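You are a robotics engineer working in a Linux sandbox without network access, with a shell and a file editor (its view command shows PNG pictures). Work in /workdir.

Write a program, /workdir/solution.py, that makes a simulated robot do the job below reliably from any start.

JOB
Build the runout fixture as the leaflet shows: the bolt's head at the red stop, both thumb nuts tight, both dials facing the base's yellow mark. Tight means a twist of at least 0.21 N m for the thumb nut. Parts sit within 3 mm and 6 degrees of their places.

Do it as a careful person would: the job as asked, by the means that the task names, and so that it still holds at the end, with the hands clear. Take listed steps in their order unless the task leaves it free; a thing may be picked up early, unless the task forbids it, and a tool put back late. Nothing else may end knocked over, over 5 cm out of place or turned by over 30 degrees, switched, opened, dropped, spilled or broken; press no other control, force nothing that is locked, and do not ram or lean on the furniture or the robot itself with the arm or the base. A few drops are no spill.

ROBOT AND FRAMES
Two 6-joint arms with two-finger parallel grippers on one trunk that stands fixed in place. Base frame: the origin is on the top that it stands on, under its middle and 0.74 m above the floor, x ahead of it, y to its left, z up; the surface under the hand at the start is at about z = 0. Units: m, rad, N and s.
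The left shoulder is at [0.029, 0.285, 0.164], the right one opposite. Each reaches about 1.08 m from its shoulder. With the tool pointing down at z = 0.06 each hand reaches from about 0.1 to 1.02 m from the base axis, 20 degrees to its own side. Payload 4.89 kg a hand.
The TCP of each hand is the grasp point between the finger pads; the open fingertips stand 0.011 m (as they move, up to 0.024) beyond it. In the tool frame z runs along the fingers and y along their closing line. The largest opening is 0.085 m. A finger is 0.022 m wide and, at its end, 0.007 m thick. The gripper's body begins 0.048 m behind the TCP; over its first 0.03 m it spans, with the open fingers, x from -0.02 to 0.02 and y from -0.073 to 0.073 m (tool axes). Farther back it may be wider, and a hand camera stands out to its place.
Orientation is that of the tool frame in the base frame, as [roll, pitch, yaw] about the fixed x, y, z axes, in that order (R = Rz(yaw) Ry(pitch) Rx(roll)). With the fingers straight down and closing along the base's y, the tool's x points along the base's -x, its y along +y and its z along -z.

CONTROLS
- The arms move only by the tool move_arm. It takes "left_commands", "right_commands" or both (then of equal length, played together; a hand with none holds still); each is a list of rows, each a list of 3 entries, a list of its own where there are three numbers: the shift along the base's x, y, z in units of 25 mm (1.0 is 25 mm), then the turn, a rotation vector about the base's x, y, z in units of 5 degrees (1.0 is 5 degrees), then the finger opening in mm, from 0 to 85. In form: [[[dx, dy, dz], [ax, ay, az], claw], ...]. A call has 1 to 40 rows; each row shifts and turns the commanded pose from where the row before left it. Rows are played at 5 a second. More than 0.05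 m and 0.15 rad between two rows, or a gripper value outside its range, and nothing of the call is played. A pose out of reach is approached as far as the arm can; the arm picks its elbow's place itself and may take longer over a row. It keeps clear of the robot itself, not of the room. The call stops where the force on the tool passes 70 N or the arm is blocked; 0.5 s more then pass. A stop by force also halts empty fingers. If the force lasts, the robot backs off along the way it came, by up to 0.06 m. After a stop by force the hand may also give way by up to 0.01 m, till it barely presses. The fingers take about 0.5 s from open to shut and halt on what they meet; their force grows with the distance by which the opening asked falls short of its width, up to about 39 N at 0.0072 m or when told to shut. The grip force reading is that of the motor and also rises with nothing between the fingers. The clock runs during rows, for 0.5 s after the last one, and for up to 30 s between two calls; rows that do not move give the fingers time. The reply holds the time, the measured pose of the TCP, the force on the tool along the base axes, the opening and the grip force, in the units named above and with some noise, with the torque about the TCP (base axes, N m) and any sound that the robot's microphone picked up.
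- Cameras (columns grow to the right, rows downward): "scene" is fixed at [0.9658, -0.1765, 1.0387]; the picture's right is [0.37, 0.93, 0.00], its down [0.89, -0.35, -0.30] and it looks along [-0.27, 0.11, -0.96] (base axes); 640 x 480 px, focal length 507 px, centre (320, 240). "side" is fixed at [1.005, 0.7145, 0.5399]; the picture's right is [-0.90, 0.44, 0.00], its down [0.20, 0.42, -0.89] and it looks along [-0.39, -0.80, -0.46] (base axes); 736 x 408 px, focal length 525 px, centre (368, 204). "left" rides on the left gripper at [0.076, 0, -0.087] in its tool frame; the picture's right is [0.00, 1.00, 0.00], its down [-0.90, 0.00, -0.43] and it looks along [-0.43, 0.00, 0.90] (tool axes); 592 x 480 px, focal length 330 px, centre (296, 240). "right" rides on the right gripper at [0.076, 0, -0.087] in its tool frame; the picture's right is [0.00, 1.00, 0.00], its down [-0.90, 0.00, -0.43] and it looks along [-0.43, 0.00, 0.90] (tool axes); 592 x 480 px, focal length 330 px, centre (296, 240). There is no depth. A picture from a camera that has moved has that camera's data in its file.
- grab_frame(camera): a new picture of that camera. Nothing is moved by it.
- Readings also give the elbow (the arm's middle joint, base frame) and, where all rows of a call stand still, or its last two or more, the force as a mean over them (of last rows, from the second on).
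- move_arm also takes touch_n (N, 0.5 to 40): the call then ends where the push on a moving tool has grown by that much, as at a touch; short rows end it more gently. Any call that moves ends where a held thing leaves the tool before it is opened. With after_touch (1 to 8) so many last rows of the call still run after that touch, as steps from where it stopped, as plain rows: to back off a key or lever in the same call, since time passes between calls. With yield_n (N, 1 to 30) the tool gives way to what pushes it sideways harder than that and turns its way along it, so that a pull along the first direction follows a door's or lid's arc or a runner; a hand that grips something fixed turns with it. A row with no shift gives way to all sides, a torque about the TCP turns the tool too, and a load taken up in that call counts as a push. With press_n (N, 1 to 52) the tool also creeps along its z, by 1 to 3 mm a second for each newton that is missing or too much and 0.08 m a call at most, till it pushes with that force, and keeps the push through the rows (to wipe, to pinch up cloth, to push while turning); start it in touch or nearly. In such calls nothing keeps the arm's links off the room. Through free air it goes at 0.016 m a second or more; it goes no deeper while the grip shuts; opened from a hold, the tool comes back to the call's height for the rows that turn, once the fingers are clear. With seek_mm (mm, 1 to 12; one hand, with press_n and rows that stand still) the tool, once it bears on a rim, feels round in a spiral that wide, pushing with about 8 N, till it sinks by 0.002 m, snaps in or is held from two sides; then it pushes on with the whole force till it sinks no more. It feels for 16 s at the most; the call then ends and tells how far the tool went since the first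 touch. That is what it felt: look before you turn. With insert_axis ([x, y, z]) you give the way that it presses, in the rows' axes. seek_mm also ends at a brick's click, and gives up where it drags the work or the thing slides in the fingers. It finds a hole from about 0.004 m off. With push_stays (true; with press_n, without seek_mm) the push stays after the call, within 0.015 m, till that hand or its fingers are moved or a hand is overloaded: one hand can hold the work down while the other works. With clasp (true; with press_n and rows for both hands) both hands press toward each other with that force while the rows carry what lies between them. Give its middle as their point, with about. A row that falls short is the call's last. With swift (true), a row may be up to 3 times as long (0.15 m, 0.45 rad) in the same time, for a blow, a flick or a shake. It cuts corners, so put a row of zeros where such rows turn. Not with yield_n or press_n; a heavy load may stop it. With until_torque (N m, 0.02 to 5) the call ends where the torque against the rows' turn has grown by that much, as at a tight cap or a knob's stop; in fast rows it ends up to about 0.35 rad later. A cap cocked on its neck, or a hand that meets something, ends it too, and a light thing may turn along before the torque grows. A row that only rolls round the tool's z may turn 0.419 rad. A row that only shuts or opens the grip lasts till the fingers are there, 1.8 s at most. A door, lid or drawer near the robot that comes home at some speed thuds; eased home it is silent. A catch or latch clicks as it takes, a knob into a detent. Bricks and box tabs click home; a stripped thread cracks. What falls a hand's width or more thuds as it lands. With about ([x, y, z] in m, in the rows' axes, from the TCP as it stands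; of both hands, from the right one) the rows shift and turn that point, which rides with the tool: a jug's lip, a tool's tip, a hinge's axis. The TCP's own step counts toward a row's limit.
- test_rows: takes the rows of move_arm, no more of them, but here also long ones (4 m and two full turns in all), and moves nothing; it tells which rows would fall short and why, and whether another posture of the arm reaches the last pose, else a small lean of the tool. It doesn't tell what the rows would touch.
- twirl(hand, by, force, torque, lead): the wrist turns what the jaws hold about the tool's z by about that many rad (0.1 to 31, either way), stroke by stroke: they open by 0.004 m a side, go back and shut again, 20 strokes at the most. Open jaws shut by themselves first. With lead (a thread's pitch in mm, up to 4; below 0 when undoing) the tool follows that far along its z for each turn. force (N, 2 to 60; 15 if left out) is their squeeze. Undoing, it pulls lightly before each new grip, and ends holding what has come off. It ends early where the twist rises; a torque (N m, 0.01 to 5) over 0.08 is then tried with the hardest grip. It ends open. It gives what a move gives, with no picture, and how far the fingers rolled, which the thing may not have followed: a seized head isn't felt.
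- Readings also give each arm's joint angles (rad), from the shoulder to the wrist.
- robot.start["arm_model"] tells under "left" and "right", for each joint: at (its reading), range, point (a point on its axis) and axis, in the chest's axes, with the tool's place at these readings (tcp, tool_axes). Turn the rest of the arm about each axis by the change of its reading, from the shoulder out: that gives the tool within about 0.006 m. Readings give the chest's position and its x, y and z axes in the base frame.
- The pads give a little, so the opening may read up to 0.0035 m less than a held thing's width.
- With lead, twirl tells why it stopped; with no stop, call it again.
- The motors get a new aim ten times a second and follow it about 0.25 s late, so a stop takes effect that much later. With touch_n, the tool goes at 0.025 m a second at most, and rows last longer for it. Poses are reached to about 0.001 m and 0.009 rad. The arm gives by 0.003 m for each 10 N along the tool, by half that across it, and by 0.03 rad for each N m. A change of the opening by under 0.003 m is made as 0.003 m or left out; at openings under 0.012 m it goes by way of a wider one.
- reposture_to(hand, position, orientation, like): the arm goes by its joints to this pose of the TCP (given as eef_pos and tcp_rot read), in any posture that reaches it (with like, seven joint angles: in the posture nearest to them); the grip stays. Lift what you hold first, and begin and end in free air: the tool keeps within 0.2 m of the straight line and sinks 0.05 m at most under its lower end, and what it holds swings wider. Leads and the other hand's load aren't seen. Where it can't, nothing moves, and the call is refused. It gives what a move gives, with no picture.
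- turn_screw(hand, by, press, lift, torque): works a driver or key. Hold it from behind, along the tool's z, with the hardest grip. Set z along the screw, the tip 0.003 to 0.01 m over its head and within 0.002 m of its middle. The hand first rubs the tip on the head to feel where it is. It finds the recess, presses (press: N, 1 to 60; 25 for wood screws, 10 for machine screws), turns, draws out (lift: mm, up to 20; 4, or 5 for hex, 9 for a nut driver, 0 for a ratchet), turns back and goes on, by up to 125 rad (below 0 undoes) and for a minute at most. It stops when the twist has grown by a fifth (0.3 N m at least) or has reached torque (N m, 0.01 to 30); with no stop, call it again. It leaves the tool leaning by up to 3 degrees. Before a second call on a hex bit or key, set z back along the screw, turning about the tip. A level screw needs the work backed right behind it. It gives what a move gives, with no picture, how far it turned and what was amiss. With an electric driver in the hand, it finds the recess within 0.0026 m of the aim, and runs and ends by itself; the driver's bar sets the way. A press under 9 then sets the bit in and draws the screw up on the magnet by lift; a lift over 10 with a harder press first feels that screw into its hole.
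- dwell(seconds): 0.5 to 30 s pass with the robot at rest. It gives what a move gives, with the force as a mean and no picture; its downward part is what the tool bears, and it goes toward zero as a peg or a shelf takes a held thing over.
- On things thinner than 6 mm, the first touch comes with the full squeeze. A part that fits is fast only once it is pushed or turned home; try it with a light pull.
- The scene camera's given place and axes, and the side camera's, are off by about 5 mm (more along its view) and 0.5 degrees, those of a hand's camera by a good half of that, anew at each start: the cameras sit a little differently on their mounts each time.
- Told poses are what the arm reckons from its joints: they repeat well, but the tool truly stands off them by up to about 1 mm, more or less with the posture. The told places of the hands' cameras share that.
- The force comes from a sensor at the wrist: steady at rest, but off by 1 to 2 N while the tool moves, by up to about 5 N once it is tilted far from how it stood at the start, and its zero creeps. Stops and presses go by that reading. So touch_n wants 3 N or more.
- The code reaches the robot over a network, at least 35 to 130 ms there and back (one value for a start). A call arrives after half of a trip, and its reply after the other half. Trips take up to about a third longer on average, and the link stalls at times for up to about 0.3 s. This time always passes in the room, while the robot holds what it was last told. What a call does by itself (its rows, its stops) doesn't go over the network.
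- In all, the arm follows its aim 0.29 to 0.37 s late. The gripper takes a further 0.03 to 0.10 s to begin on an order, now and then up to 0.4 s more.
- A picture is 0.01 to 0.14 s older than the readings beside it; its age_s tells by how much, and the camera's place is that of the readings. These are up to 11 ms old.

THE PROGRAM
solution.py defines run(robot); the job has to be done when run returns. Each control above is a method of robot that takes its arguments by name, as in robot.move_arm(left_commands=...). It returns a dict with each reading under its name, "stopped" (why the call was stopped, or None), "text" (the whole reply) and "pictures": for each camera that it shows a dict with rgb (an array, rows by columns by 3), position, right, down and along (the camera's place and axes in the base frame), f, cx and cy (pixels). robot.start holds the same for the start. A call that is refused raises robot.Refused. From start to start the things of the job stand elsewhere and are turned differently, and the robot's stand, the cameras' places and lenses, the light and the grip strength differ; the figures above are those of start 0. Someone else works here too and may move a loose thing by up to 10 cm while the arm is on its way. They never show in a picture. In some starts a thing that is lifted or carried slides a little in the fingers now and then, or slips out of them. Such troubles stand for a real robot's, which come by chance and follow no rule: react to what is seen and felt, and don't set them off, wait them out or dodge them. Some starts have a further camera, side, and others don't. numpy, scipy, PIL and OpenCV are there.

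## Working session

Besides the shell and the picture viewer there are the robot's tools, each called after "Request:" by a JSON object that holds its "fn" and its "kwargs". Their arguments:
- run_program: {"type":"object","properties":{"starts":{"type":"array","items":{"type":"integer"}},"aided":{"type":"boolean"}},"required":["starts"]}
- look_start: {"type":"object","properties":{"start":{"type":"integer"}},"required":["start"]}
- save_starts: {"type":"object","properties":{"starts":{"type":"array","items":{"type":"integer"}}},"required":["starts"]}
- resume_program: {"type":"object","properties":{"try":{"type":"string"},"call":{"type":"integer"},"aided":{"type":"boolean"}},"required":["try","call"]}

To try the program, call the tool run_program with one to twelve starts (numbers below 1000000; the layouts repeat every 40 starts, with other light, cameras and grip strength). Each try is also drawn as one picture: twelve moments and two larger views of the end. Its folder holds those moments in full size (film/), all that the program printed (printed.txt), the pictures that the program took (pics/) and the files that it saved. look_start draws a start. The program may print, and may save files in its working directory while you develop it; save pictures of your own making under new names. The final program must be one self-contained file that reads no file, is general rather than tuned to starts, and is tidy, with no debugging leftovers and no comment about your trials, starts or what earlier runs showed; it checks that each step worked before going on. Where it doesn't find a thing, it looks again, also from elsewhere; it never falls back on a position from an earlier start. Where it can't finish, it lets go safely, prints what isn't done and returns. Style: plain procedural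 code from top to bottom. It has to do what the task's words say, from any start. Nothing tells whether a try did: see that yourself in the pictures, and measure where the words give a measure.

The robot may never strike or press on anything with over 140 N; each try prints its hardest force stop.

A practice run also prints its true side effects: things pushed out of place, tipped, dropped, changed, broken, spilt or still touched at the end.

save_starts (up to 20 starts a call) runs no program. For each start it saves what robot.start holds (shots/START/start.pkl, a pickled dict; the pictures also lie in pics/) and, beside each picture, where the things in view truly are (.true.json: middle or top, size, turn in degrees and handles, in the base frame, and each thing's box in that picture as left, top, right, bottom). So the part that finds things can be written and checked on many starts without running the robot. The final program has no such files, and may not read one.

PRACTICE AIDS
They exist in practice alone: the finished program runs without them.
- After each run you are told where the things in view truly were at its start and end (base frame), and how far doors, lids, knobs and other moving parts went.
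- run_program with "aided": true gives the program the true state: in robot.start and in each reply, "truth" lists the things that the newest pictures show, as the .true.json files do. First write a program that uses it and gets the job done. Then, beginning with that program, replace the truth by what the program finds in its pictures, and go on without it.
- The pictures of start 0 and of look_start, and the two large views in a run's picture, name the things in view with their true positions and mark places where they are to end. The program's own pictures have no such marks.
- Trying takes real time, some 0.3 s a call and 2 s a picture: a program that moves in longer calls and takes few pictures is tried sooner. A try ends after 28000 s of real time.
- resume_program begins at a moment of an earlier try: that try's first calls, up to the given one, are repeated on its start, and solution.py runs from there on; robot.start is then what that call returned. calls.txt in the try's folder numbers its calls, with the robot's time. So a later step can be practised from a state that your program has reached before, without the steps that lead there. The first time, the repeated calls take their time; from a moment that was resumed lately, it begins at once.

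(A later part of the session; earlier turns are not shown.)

```bash
cd /workdir && cat tv.py; python tv.py 025_start9 416,425,427,429,444,446,448,450,453,457,459,461 raw; sed -n 335,440p runs/025_start9/log.txt | cut -c1-200
```

```text
"""tv.py run call,call,... [name] [r]: crops with model overlay around a part (or held load)"""
from dev import *
run=sys.argv[1]; calls=[]
for c in sys.argv[2].split(','):
    a=c.split('-'); calls+=range(int(a[0]),int(a[-1])+1)
V=runviews(run,set(calls)); ims=[]
for c,v in V.items():
    T=[(t.model,t.pose) for t in things_of(v) if t.state in('loose','set')]
    if v.d.load: T.append((KINDS[v.d.load].model,v.pose@inverse(v.d.grip@v.d.mount)))
    im=draw(v,T if 'raw' not in sys.argv else [],1,v.rgb.copy()); cv2.putText(im,str(c),(5,20),0,.7,(255,255,0),2); ims.append(im[:430])
n=3 if len(ims)>4 else 2
while len(ims)%n: ims.append(ims[0]*0)
Image.fromarray(np.vstack([np.hstack(ims[i:i+n]) for i in range(0,len(ims),n)])).save('tmp/a.png'); print(list(V))
[416, 425, 427, 429, 444, 446, 448, 450, 453]
  #777 t1393 located bridge at[105.7  -1.3  24. ] d[ 0.6 -0.2  0. ] r[-0.  -0.   0.1] s0.71
  #777 t1393 located column at[174.  120.7  65. ] d[  1.7   1.2 -24.5] r[-0.2  0.1  3.5] s0.52
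CHECKPOINT call 777 done 11 t1393 cpu617 missing ['dial']
  #783 t1401 located bridge at[105.4  -1.4  24. ] d[-0.2 -0.1  0. ] r[ 0. -0. -0.] s0.70
  #783 t1401 located column at[173.8 120.8  65. ] d[-0.1  0.  -0. ] r[ 0.  -0.  -0.5] s0.51
plan column left True 0.4 0.0 0.0 20 36 36 [ 0.  0. 21.]
  #785 t1404 glance column at[173.7 120.9  65. ] d[-0.1  0.2  0. ] r[ 0.   0.  -0.7] s0.58
  #786 t1407 l n14 {'touch_n': 6} at[174.3 120.8  86.7] err[0.4 0.  0.3] F[ 0.1 -0.8  0.5] T[10.  0.  1.] g0.1 w36.1  
  #791 t1412 slide column at[-0.2  0.  21.8] d[0. 0. 0.] r[0. 0. 0.] s0.56
  #792 t1415 l n10 {'touch_n': 4} at[  0.1 129.6 106.8] err[ 0.1 -0.7 15. ] F[-0.4 -1.2  1.1] T[ 11. -10.   0.] g35.6 w20.1 stopped in row 8 (left hand): the force on the tool changed by as much as wa
  #792 t1415 lowered column at[  0.1 129.6 106.8] d[ 0.1 -0.7 12. ] r[ 0.1  0.  -0.1] s0.00
  #793 t1417 l n8 {'press_n': 9, 'yield_n': 1.5, 'insert_axis': [0, 0, -1]} at[  0.  129.6 106.8] err[-0.1  0.   0. ] F[ 0.6 -1.1  8.2] T[7. 1. 0.] g36.0 w20.1  
  #793 t1417 pressed column at[  0.  129.6 106.8] d[ 0.  -0.7 12. ] r[ 0.1  0.  -0.1] s0.00
  #794 t1421 l n2 {'press_n': 9, 'seek_mm': 5, 'insert_axis': [0, 0, -1]} at[  0.4 128.3  94.6] err[ 0.4 -1.3 -8.8] F[-0.7  0.2  1.2] T[ 1. -7.  0.] g35.7 w20.1 stopped in row 2 (left hand): it sank a
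  #794 t1421 sought column at[  0.4 128.3  94.6] d[ 0.4 -2.  -0.2] r[-0.2 -0.  -0.1] s0.00
  #799 t1428 l n3 {'touch_n': 4} at[  0.  130.4 152.3] err[0.  0.4 0. ] F[-0.1 -0.5  0.8] T[ 8. -4.  0.] g28.1 w0.0  
  #800 t1430 l n7 {'press_n': 20, 'yield_n': 1.5} at[  0.5 130.4 151.9] err[ 0.5  0.3 -0.4] F[-2.1 -0.3 20.9] T[-1.  5. -1.] g25.8 w0.0  
  #800 t1430 pushed column at[  0.5 130.4 151.9] d[ 0.5  0.4 -0.4] r[-0.1 -0.1 -0.1] s20.00
  #801 t1432 l n7 {'press_n': 28, 'yield_n': 1.5} at[ -0.2 130.4 151.8] err[-0.7  0.   8.7] F[ 1.7  0.5 27.3] T[  0. -12.   1.] g25.7 w0.0  
  #801 t1432 pushed column at[ -0.2 130.4 151.8] d[-0.2  0.4 -0.5] r[-0.1 -0.6  0. ] s28.00
  #803 t1433 glance column at[  0.4 127.8  72.5] d[ 0.4 -2.2  0. ] r[ 0.   0.  -1.9] s0.48
CHECKPOINT call 803 done 12 t1433 cpu619 missing ['dial']
  #809 t1440 located bridge at[105.2  -1.2  24. ] d[-0.3  0.2  0. ] r[-0. -0. -0.] s0.70
plan bridge left True 0.3 0.0 0.0 30 46 46 [ 0. -0. 12.]
  #811 t1445 glance bridge at[104.8  -1.4  24. ] d[-0.4 -0.2  0. ] r[-0.  0.  0.] s0.70
  #812 t1447 l n6 {'touch_n': 6} at[104.4  -1.1  36.5] err[-0.7  0.1  0.2] F[-0.3 -0.3  0.7] T[ 4. -6.  2.] g0.1 w46.4  
  #817 t1452 slide bridge at[-0.1 -0.  12.7] d[0. 0. 0.] r[0. 0. 0.] s0.61
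  #818 t1456 l n15 {'touch_n': 4} at[  0.1  -0.3 118.7] err[ 0.1 -0.4  3. ] F[ 0.  -0.2 -2.1] T[ 2. -2.  0.] g36.4 w30.0 stopped in row 15 (left hand): the force on the tool changed by as much as was 
  #818 t1456 lowered bridge at[  0.1  -0.3 118.7] d[ 0.1 -0.4 -0. ] r[-0.2 -0.1  0. ] s0.00
  #822 t1460 glance bridge at[ -0.3  -0.8 106. ] d[ 0.2 -1.5  0. ] r[ 0. -0.  0.] s0.67
CHECKPOINT call 822 done 13 t1460 cpu623 missing ['dial']
  #828 t1468 located washer at[170.9 263.3  20. ] d[ 0.8 -0.   0. ] r[ 0.   0.  -3.1] s0.51
plan washer left True 1.1 0.0 0.0 26 40 42 [-0.  0. 18.]
  #830 t1471 glance washer at[171.1 263.   20. ] d[ 0.1 -0.3  0. ] r[-0. -0.  4.] s0.43
  #831 t1473 l n7 {'touch_n': 4} at[170.9 263.1  34.5] err[-0.  -0.2  0.2] F[-0.2 -0.2  0.7] T[ 2. -6.  1.] g0.1 w39.9  
  #836 t1480 slide washer at[ 0.1  0.  14.5] d[0. 0. 0.] r[0. 0. 0.] s0.48
  #837 t1482 l n10 {'touch_n': 4} at[  -0.1 -130.1  143.9] err[-0.2  0.  12.4] F[ 0.  -0.4  0.2] T[ 6. -1.  0.] g35.5 w27.7 stopped in row 9 (left hand): the force on the tool changed by as much as wa
  #837 t1482 lowered washer at[  -0.1 -130.1  143.9] d[-0.2  0.   9.4] r[0.1 0.1 0.1] s0.00
  #838 t1485 l n8 {'press_n': 9, 'yield_n': 1.5, 'insert_axis': [0, 0, -1]} at[   0.2 -130.8  136.2] err[ 0.3 -0.7 -7.7] F[-0.3 -2.1  9.4] T[3. 9. 0.] g35.6 w27.7  
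  #838 t1485 pressed washer at[   0.2 -130.8  136.2] d[ 0.1 -0.7  1.7] r[-0.1 -0.1  0.1] s0.00
  #842 t1488 glance washer at[  -0.  -129.9  114. ] d[-0.   0.1  0. ] r[ 0.   0.  -4.2] s0.33
  #848 t1494 located washer at[  -0.1 -131.   115.3] d[-0.1 -1.   1.3] r[  0.5   1.8 119.3] s0.50
CHECKPOINT call 848 done 14 t1494 cpu627 missing ['dial']
  #854 t1504 located washer at[101.9 263.4  20. ] d[ 0.  -1.3 -0.3] r[-4.5  6.9  5.9] s0.55
plan washer left True 1.2 0.0 0.0 26 40 42 [ 3.  0. 18.]
  #856 t1507 glance washer at[101.9 263.1  20. ] d[ 0.  -0.3  0. ] r[-0.   0.  -3.5] s0.45
  #857 t1510 l n7 {'touch_n': 4} at[103.7 262.2  34.3] err[-0.9  0.  -0. ] F[-0.2 -0.3  0.4] T[ 4. -5.  0.] g0.0 w39.9  
  #862 t1515 slide washer at[ 2.1  0.  14.4] d[0. 0. 0.] r[0. 0. 0.] s0.49
  #863 t1518 l n10 {'touch_n': 4} at[  1.4 129.5 143.5] err[-0.4  0.5 12.1] F[-0.1 -0.5  1.6] T[ 6. -2. -1.] g35.8 w25.5 stopped in row 9 (left hand): the force on the tool changed by as much as was a
  #863 t1518 lowered washer at[  1.4 129.5 143.5] d[-0.4  0.5  9.1] r[-0.3 -0.1 -0.1] s0.00
  #864 t1520 l n8 {'press_n': 9, 'yield_n': 1.5, 'insert_axis': [0, 0, -1]} at[  2.3 129.5 143.8] err[0.9 0.  0.3] F[-1.6  0.   8.6] T[ 0. -1. -1.] g36.0 w25.5  
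  #864 t1520 pressed washer at[  2.3 129.5 143.8] d[0.5 0.5 9.4] r[ 0.1  0.  -0.1] s0.00
  #865 t1537 l n2 {'press_n': 9, 'seek_mm': 5, 'insert_axis': [0, 0, -1]} at[  5.3 133.7 144.4] err[3.  4.2 4.2] F[-1.  -2.   8.3] T[1. 1. 0.] g35.7 w25.5  left joints allow a turn about the tool's z 
  #865 t1537 sought washer at[  5.3 133.7 144.4] d[ 3.5  4.7 10. ] r[ 0.1 -0.  -0.1] s0.00
  #868 t1539 slide washer at[ 3.3  0.  13. ] d[ 1.2  0.  -1.3] r[0. 0. 0.] s0.48
  #870 t1541 slide washer at[ 3.3  0.  13. ] d[0. 0. 0.] r[0. 0. 0.] s0.48
  #871 t1543 l n10 {'touch_n': 4} at[  2.4 128.6 143.6] err[-0.4  0.2 13.5] F[-0.2 -0.5  0.4] T[ 4. -6. -1.] g36.0 w25.5 stopped in row 9 (left hand): the force on the tool changed by as much as was a
  #871 t1543 lowered washer at[  2.4 128.6 143.6] d[-0.4  0.2 10.5] r[ 0.3  0.  -0.1] s0.00
  #872 t1545 l n8 {'press_n': 9, 'yield_n': 1.5, 'insert_axis': [0, 0, -1]} at[  2.6 128.  135.9] err[ 0.2 -0.6 -7.7] F[-1.  -1.6  8. ] T[ 1.  6. -1.] g35.8 w25.5  
  #872 t1545 pressed washer at[  2.6 128.  135.9] d[-0.2 -0.4  2.8] r[ 0.   0.  -0.1] s0.00
  #876 t1549 glance washer at[ -0.  128.7 114. ] d[-0.  -1.3  0. ] r[ 0.   0.  -3.5] s0.43
CHECKPOINT call 876 done 15 t1549 cpu631 missing ['dial']
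  #882 t1558 located nut at[ 29.9 389.8   8. ] d[-0.4  0.1  0. ] r[ 0.  -0.  -6.6] s0.55
plan nut left True 0.5 0.0 0.0 28 44 44 [ 0.  0. 18.]
  #884 t1560 glance nut at[ 30.1 389.6   8. ] d[ 0.1 -0.1  0. ] r[-0.  -0.   2.4] s0.43
  #885 t1562 l n5 {'touch_n': 6} at[ 30.2 389.9  26.8] err[0.3 0.1 0.4] F[-0.1  0.   0.7] T[-2. -4.  1.] g0.0 w44.5  
  #890 t1570 slide nut at[-0.  0. 19.] d[0. 0. 0.] r[0. 0. 0.] s0.49
  #891 t1572 l n9 {'touch_n': 4} at[  -0.3 -130.2  152. ] err[-0.3 -0.2  4.5] F[ 0.  -0.9  0.9] T[2. 2. 0.] g35.5 w27.7 stopped in row 9 (left hand): the force on the tool changed by as much as was as
  #891 t1572 lowered nut at[  -0.3 -130.2  152. ] d[-0.3 -0.2  1.5] r[-0.2  0.2  0.1] s0.00
  #892 t1591 twirled 4.992 None w42.2 nut at[  -0.5 -130.7  150.7] d[0. 0. 0.] r[0. 0. 0.] s0.00
  #895 t1593 glance nut at[  -0.5 -131.4  131.7] d[-0.  -0.5  0. ] r[ 0.   0.  -4.2] s0.46
CHECKPOINT call 895 done 16 t1593 cpu633 missing ['dial']
  #901 t1602 located nut at[167.2 377.4   8. ] d[-0.  -0.2  0. ] r[ 0.  -0.   4.9] s0.53
plan nut left True 0.8 0.0 0.0 28 42 44 [ 0.  0. 18.]
  #903 t1604 glance nut at[166.9 377.5   8. ] d[-0.3  0.1  0. ] r[-0.   0.  -4.2] s0.42
  #904 t1606 l n5 {'touch_n': 6} at[167.3 377.4  26.4] err[ 0.1 -0.1 -0. ] F[-0.3 -0.5  0.4] T[ 6. -6.  0.] g0.0 w42.6  
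  #909 t1612 slide nut at[ 0.1  0.  18.3] d[0. 0. 0.] r[0. 0. 0.] s0.46
  #910 t1615 l n9 {'touch_n': 4} at[  0.3 129.7 151. ] err[ 0.3 -0.2  4.2] F[-0.2 -0.8  0.8] T[ 4. -1.  3.] g35.7 w27.7 stopped in row 9 (left hand): the force on the tool changed by as much as was as
  #910 t1615 lowered nut at[  0.3 129.7 151. ] d[ 0.3 -0.2  1.2] r[-0.   0.1  0. ] s0.00
  #911 t1642 twirled 4.992 None w42.2 nut at[ -0.2 128.7 150. ] d[0. 0. 0.] r[0. 0. 0.] s0.00
  #914 t1644 glance nut at[  0.  129.2 131.7] d[0.2 0.4 0. ] r[-0.   0.   1.4] s0.42
CHECKPOINT call 914 done 17 t1644 cpu635 missing ['dial']
  #920 t1653 located dial at[-14.7 313.7  81. ] d[0.2 0.5 0. ] r[ 0.  -0.  -0.5] s0.57
plan dial left True -0.3 0.0 0.0 19 35 35 [-0. -1. 16.]
  #922 t1656 glance dial at[-14.5 313.9  81. ] d[0.1 0.1 0. ] r[ 0.  -0.   0.6] s0.48
  #923 t1659 l n11 {'touch_n': 6} at[-15.1 314.4  97.7] err[0.4 0.2 0.3] F[-0.1 -0.5  0.7] T[ 6. -4.  0.] g0.0 w35.3  
  #928 t1669 slide dial at[ 0.3 -0.9 16.8] d[0. 0. 0.] r[0. 0. 0.] s0.38
  #929 t1673 l n17 {'touch_n': 4} at[ -0.2 -33.2 176.5] err[-1.1  0.1 19.7] F[-0.2 -0.4 -1.1] T[ 5. -5.  0.] g35.5 w18.6 stopped in row 14 (left hand): the force on the tool changed by as much as was 
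  #929 t1673 lowered dial at[ -0.2 -33.2 176.5] d[-1.1  0.1 16.7] r[-0.1 -0.1 -0.1] s0.00
  #930 t1675 l n8 {'press_n': 9, 'yield_n': 1.5, 'insert_axis': [0, 0, -1]} at[  0.2 -33.1 160.1] err[  0.4   0.1 -16.4] F[-0.7 -2.8  5.2] T[-5.  4.  0.] g35.8 w18.6  
  #930 t1675 pressed dial at[  0.2 -33.1 160.1] d[-0.7  0.2  0.3] r[-0.4 -0.2 -0.2] s0.00
  #934 t1679 glance dial at[ -0.3 -33.3 143.2] d[ 0.5 -0.1  0. ] r[-0.   0.   0.2] s0.48
CHECKPOINT call 934 done 18 t1679 cpu638 missing ['dial']
CHECKPOINT call 984 done 18 t1743 cpu707 missing ['dial']
CHECKPOINT call 1034 done 18 t1836 cpu788 missing ['dial']
  #1084 t1929 found dial at[-203.8 -427.9   46.1] d[0. 0. 0.] r[0. 0. 0.] s0.33 up[ 0.7  0.2 -0.6]
CHECKPOINT call 1084 done 18 t1929 cpu878 missing []
  #1087 t1965 l n7 {} at[-219.7 -367.6  200.3] err[45.2 -1.8  0.3] F[ 0.2 -0.5  0.3] T[ 7.  0. -1.] g0.0 w85.1  left hand out of reach, approached as far as the arm can: row 5 (row 5: the arm would me
Trying again: the left arm did not get there (it fell short).
   (at #1087 t1965)
Stopped: dev: too many setbacks.
  #1091 t1981 r n13 {'touch_n': 6} at[-193.7 -333.4  141.7] err[ 0.7  0.  -0.1] F[1.2 2.2 0.1] T[-14.   5.  32.] g0.1 w85.1  
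  #1092 t1987 r n29 {'touch_n': 12} at[-193.6 -191.5  141.8] err[ 0.8 -0.8  0. ] F[0.4 1.3 0.3] T[-15.   0.  26.] g0.1 w85.1  
  #1095 t1994 located leaflet at[-98.4  27.2   0. ] d[ 1.5 -2.2  0. ] r[ 0.  0. -0.] s0.48
TRUE dowel pin [20.1 60.5 35.6] 0 17
TRUE dowel pin [-19.9  60.7  35.6] 0 172
```

View /workdir/tmp/a.png

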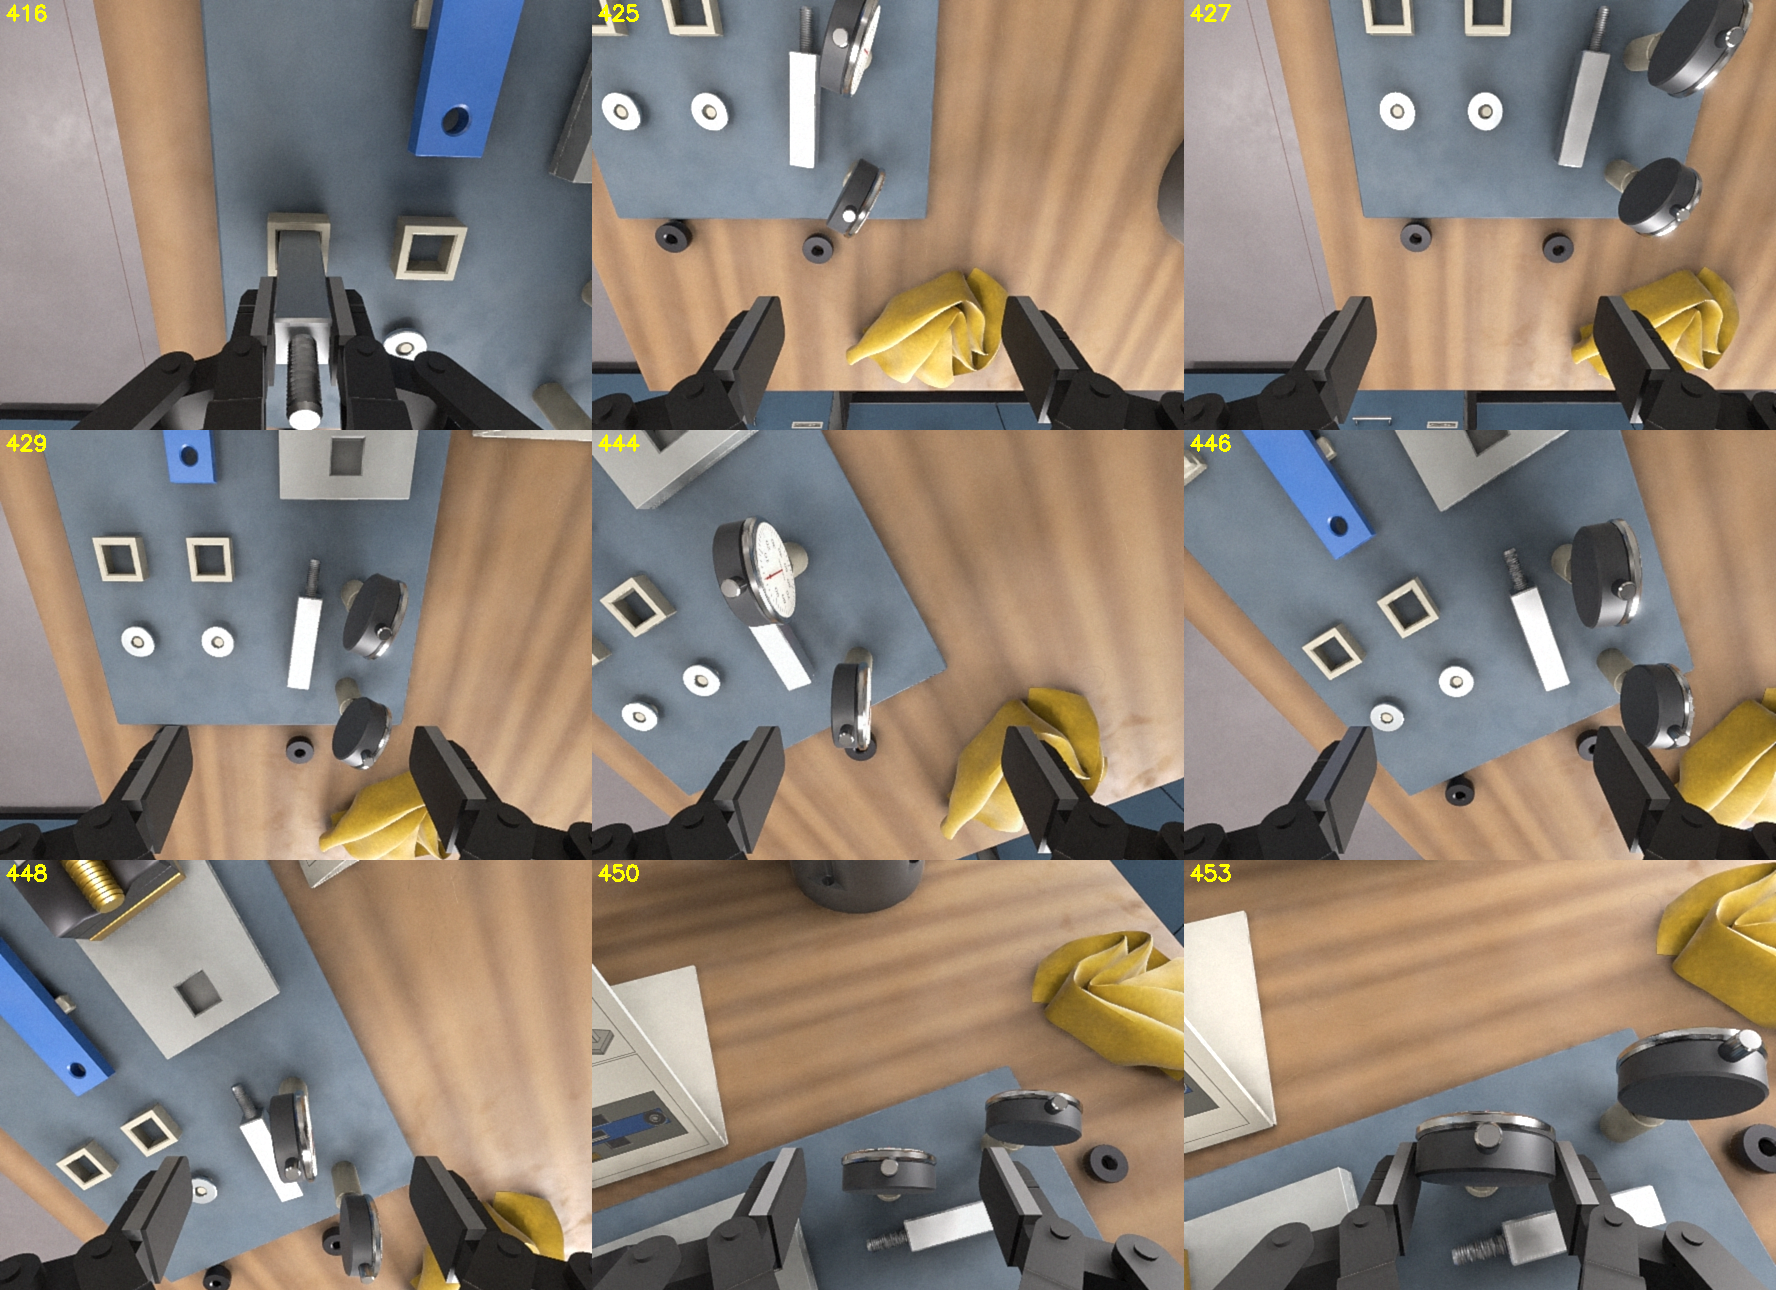

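```bash
cd /workdir && python tv.py 025_start9 454-468,555-568 raw
```

```text
[458, 460, 462, 464, 466, 468, 558, 560, 564, 566, 568]
```

View /workdir/tmp/a.png

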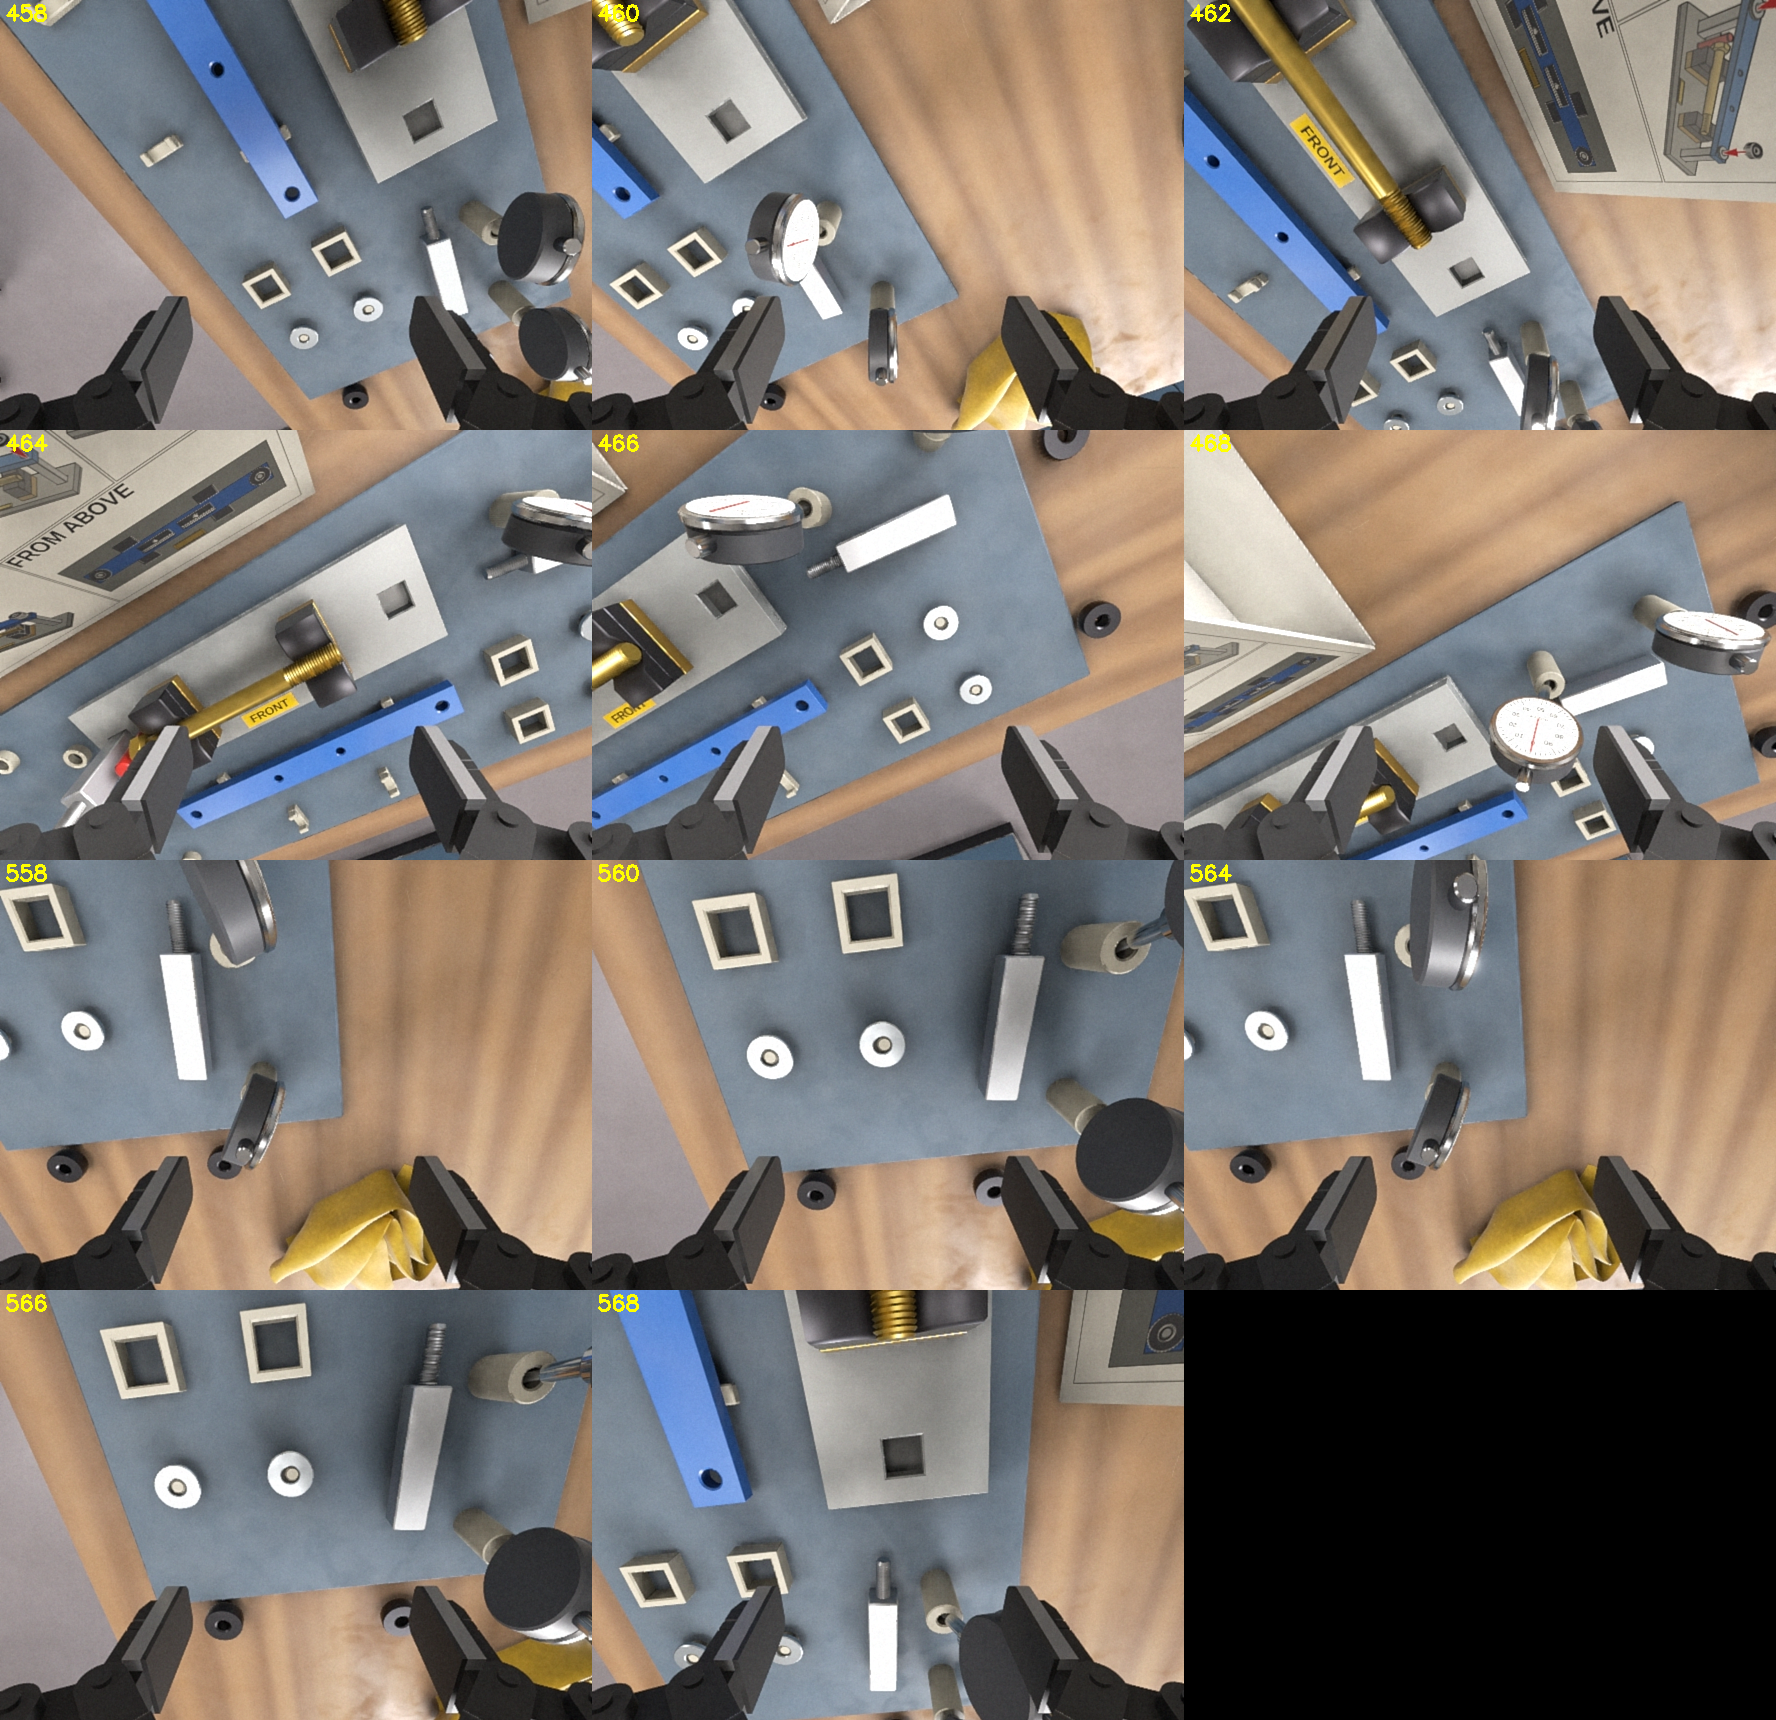

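```bash
cd /workdir && python tv.py 025_start9 580-586,627-633; sed -n 22,48p runs/025_start22/log.txt | cut -c1-200; sed -n 55,70p runs/025_start13/log.txt | cut -c1-200; sed -n 120,135p runs/025_start13/log.txt | cut -c1-200; sed -n 152,180p runs/025_start18/log.txt | cut -c1-200
```

```text
[580, 582, 584, 586, 627, 629, 631, 633]
  #79 t110 found dial at[-70.5 340.2  20.6] d[0. 0. 0.] r[0. 0. 0.] s0.46 up[-1.  0. -0.]
CHECKPOINT call 79 done 0 t110 cpu75 missing []
  #85 t146 located dial at[ 35.  306.1  20.6] d[-0.1 -0.5 -0. ] r[ 0.   0.  -1.1] s0.53
plan dial left True 5.7 37.0 54.0 54 60 70 [-3. -0. 20.]
  #87 t153 glance dial at[ 35.1 305.4  20.6] d[ 0.  -0.8  0. ] r[-0.  -0.   0.6] s0.54
  #88 t155 l n8 {'touch_n': 6} at[ 37.2 291.8  34.4] err[ 0.5  0.4 -0.5] F[-3.1  2.1 -2.3] T[ -1. -31. -20.] g0.0 w60.4  
Trying again: the dial was missed: the fingers shut to 50 mm.
   (at #90 t158)
  #103 t175 found dial at[ 35.1 306.5  20.6] d[0. 0. 0.] r[0. 0. 0.] s0.46 up[-1. -0. -0.]
CHECKPOINT call 103 done 0 t175 cpu112 missing []
  #109 t195 located dial at[ 35.5 306.7  20.6] d[0.4 0.2 0. ] r[0.  0.  1.4] s0.45
plan dial left False 5.3 0.0 0.0 54 68 70 [ 9. -0. 14.]
  #111 t214 glance dial at[ 35.3 306.7  20.6] d[-0.2  0.   0. ] r[ 0.   0.  -0.2] s0.43
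  #112 t216 l n6 {'touch_n': 6} at[ 37.2 297.5  34.6] err[ 0.5 -0.2 -0.3] F[-0.1  0.2  0.4] T[-3. -2.  0.] g0.1 w68.4  
Trying again: the dial was missed: the fingers shut to 50 mm.
   (at #114 t220)
  #127 t239 found dial at[ 35.9 306.4  20.6] d[0. 0. 0.] r[0. 0. 0.] s0.42 up[-1. -0. -0.]
CHECKPOINT call 127 done 0 t239 cpu146 missing []
  #133 t275 located dial at[ 35.7 306.2  20.6] d[-0.2 -0.2  0. ] r[-0.   0.  -0.1] s0.54
plan dial left False 5.4 0.0 0.0 54 68 70 [ 3.  0. 14.]
  #135 t293 glance dial at[ 35.6 306.   20.6] d[-0.  -0.1  0. ] r[-0.   0.   0.1] s0.50
  #136 t295 l n6 {'touch_n': 6} at[ 37.6 308.7  34.9] err[0.1 0.2 0. ] F[0.3 0.7 0.6] T[-11.   3.   1.] g0.0 w68.4  
  #141 t304 slide dial at[ 3.   0.  14.8] d[0. 0. 0.] r[0. 0. 0.] s0.36
  #142 t307 l n7 {'touch_n': 4} at[ 47.9 236.4  35.6] err[-0.2 -0.5  3.2] F[-0.1  0.1  0.6] T[-3. -3.  0.] g39.7 w52.0 stopped in row 7 (left hand): the force on the tool changed by as much as was ask
  #142 t307 lowered dial at[ 47.9 236.4  35.6] d[-0.2 -0.5  0.2] r[ 0.   0.1 -0.3] s0.00
  #145 t310 glance dial at[ 44.5 238.4  20.8] d[-0.8  0.4  0. ] r[-0.  -0.   0.4] s0.45
CHECKPOINT call 145 done 0 t310 cpu183 missing []
  #145 t250 located riser at[  37.9 -250.4   16. ] d[-0.1  0.2  0. ] r[ 0.   0.  -0.1] s0.60
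  #145 t250 located dowel at[  49.1 -178.4   27. ] d[ 0.2 -0.3  0. ] r[-0.  -0.  -4.6] s0.52
  #145 t250 located dowel at[  -4.9 -195.4   27. ] d[0. 0. 0.] r[ 0.   0.  -1.4] s0.54
plan dowel right True 0.3 0.0 0.0 12 28 28 [ 0.  0. 21.]
  #147 t252 glance dowel at[  -4.9 -195.5   27. ] d[-0.  -0.1  0. ] r[ 0.   0.  -0.5] s0.53
  #148 t255 r n6 {'touch_n': 6} at[  -5.  -195.4   47.5] err[-0.1  0.1 -0.5] F[0.4 0.1 1.1] T[-2.  5.  0.] g0.1 w27.6  
  #151 t258 r n4 {} at[  -5.2 -195.4   71.9] err[-0.3  0.  -1. ] F[0.3 0.2 0. ] T[-4.  4. -3.] g26.4 w0.0 stopped in row 4 (right hand): the held thing left the tool; the commanded pose is now the mea
Trying again: the dowel slipped out of the fingers.
   (at #151 t258)
  #164 t276 found dowel at[  -5.  -195.1   27. ] d[0. 0. 0.] r[0. 0. 0.] s0.56 up[0. 0. 1.]
CHECKPOINT call 164 done 0 t276 cpu112 missing []
  #170 t282 located stop at[ -35.1 -262.6   42. ] d[ 0.2 -0.1  0. ] r[-0.   0.  -1.9] s0.56
  #170 t282 located riser at[  37.6 -250.4   16. ] d[-0.3 -0.1 -0. ] r[-0.   0.  -0.1] s0.63
  #170 t282 located dowel at[  49.1 -178.5   27. ] d[ 0.  -0.1 -0. ] r[ 0.   0.  -8.6] s0.51
  #170 t282 located dowel at[  -5.1 -195.5   27. ] d[-0.1 -0.4  0. ] r[ -0.    0.  -28.1] s0.56
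plan dowel right True 0.3 0.0 0.0 12 28 28 [ 0.  0. 21.]
  #243 t386 r n7 {'press_n': 20, 'yield_n': 1.5} at[-22.6  59.1  65.6] err[ -2.6  -2.9 -10.8] F[ 3.   2.7 18.9] T[  1. -13.   2.] g22.8 w0.0  
  #243 t386 pushed dowel at[-22.6  59.1  65.6] d[ -2.6  -2.9 -10.7] r[ 0.3 -0.6 -0.1] s20.00
  #244 t388 r n7 {'press_n': 28, 'yield_n': 1.5} at[-22.8  58.7  65.5] err[-0.2 -0.4  7.8] F[ 3.9  5.  25.7] T[  7. -20.   3.] g23.4 w0.0  
  #244 t388 pushed dowel at[-22.8  58.7  65.5] d[ -2.8  -3.3 -10.8] r[ 0.7 -1.  -0.1] s28.00
  #245 t389 r n4 {} at[-27.5  55.2  79.8] err[-4.7 -3.5 -0.7] F[-0.4  0.   0.5] T[ 0. -5.  0.] g0.0 w28.1  right joints allow a turn about the tool's z of: [3.142, -2.793]
  #251 t395 located dowel at[-12.6  57.1  21.3] d[ 7.4 -4.9 -2.9] r[-53.5  -6.9  98.1] s0.35
CHECKPOINT call 251 done 2 t395 cpu121 missing []
Trying again: the dowel leaves no room for the fingers.
   (at #251 t395)
  #264 t418 found dowel at[-22.9  47.8  36. ] d[0. 0. 0.] r[ 0.  0. -0.] s0.40 up[-1.  0. -0.]
CHECKPOINT call 264 done 2 t418 cpu127 missing []
  #271 t437 located dowel at[-22.9  47.9  35.9] d[ 0.   0.1 -0. ] r[-0.   0.   0.4] s0.48
plan dowel left False 6.9 45.0 45.0 12 28 28 [ 0.  0. 30.]
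  #273 t442 glance dowel at[-23.1  47.7  35.9] d[-0.2 -0.1  0. ] r[ 0.  -0.  -0.5] s0.37
  #274 t444 l n4 {'touch_n': 6} at[-7.2 62.2 56.7] err[ 1.  -0.5 -0.1] F[0.  3.5 0.7] T[-36.  -4.  19.] g0.1 w28.1  
  #279 t452 slide dowel at[ 0.4  0.  29.7] d[0. 0. 0.] r[0. 0. 0.] s0.46
  #281 t460 pressed riser at[ 0.5 62.4 57.9] d[ 0.5  0.4 -0.6] r[-0.1  0.  -0. ] s0.00
  #285 t464 glance riser at[ 0.4 61.6 35.9] d[ 0.2 -0.3  0. ] r[ 0.  -0.  -0.6] s0.55
CHECKPOINT call 285 done 6 t464 cpu114 missing []
  #291 t472 located vee at[-104.5 -296.4   14. ] d[ 0.2 -0.  -0. ] r[0.  0.  0.1] s0.57
plan vee right True 1.0 0.0 0.0 64 78 78 [0. 0. 7.]
  #293 t474 glance vee at[-104.7 -296.7   14. ] d[-0.3 -0.3  0. ] r[-0.  0.  0.] s0.51
  #294 t477 r n9 {'touch_n': 6} at[-104.7 -296.5   20.7] err[-0.2 -0.2 -0.3] F[-0.2 -0.6  1.1] T[ 8. -4.  3.] g0.1 w78.3  
  #298 t482 r n20 {} at[ -95.1 -276.3  109.7] err[ -94.7 -213.9   11.1] F[ 0.7 -0.8  0.9] T[11.  7.  2.] g24.5 w0.0 stopped in row 5 (right hand): the held thing left the tool; the commanded pose is n
Trying again: the vee slipped out of the fingers.
   (at #298 t482)
  #311 t502 found vee at[-115.9 -301.3   14. ] d[0. 0. 0.] r[0. 0. 0.] s0.61 up[-0.  0.  1.]
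CHECKPOINT call 311 done 6 t502 cpu123 missing []
  #317 t515 located vee at[-116.  -301.5   14. ] d[-0.1 -0.2 -0. ] r[-0.  -0.  -0.2] s0.59
plan vee right True 0.8 0.0 0.0 64 80 78 [0. 0. 7.]
  #319 t519 glance vee at[-116.3 -301.4   14. ] d[-0.3  0.1  0. ] r[0. 0. 0.] s0.53
  #320 t521 r n8 {'touch_n': 6} at[-115.4 -301.4   21.2] err[0.6 0.1 0.2] F[ 0.6 -1.6  0.4] T[20.  7.  5.] g0.1 w80.4  
  #325 t530 slide vee at[0.4 0.  7.4] d[0. 0. 0.] r[0. 0. 0.] s0.58
  #326 t533 r n10 {'touch_n': 4} at[  0.1 -61.5  71.3] err[ 0.1  0.  10.9] F[ 0.4 -0.3 -2.7] T[3. 4. 2.] g31.9 w63.9 stopped in row 9 (right hand): the force on the tool changed by as much as was aske
  #326 t533 lowered vee at[  0.1 -61.5  71.3] d[0.1 0.  7.9] r[-0.1 -0.   0.1] s0.00
  #327 t536 r n8 {'press_n': 9, 'yield_n': 1.5, 'insert_axis': [0, 0, -1]} at[ -0.  -61.7  63.1] err[-0.1 -0.2 -8.2] F[ 0.1 -0.1  4.4] T[ 3. 14.  2.] g32.0 w63.9  
  #327 t536 pressed vee at[ -0.  -61.7  63.1] d[-0.  -0.2 -0.3] r[-0.   0.1  0.1] s0.00
  #331 t540 glance vee at[ -0.  -61.7  55.7] d[-0.1  0.5  0. ] r[ 0.  -0.   0.7] s0.46
CHECKPOINT call 331 done 7 t540 cpu125 missing []
  #337 t547 located vee at[  59.5 -365.7   22.7] d[ 0.3 -0.1  0.7] r[ 1.2 -1.4 -0.2] s0.59
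plan vee right True 0.9 19.0 0.0 64 80 78 [0. 0. 9.]
  #339 t549 glance vee at[  59.3 -365.8   22.7] d[-0.2 -0.2  0. ] r[ 0.  -0.  -0.2] s0.51
  #340 t552 r n9 {'touch_n': 6} at[  59.2 -368.9   30.6] err[-0.2 -0.3 -0.6] F[ 0.  -0.5  1. ] T[0. 1. 5.] g0.0 w80.4  
  #345 t560 slide vee at[-0.8  0.  12.2] d[0.2 0.  3.6] r[0. 0. 0.] s0.58
  #347 t562 slide vee at[-0.8  0.  12.2] d[0. 0. 0.] r[0. 0. 0.] s0.57
```

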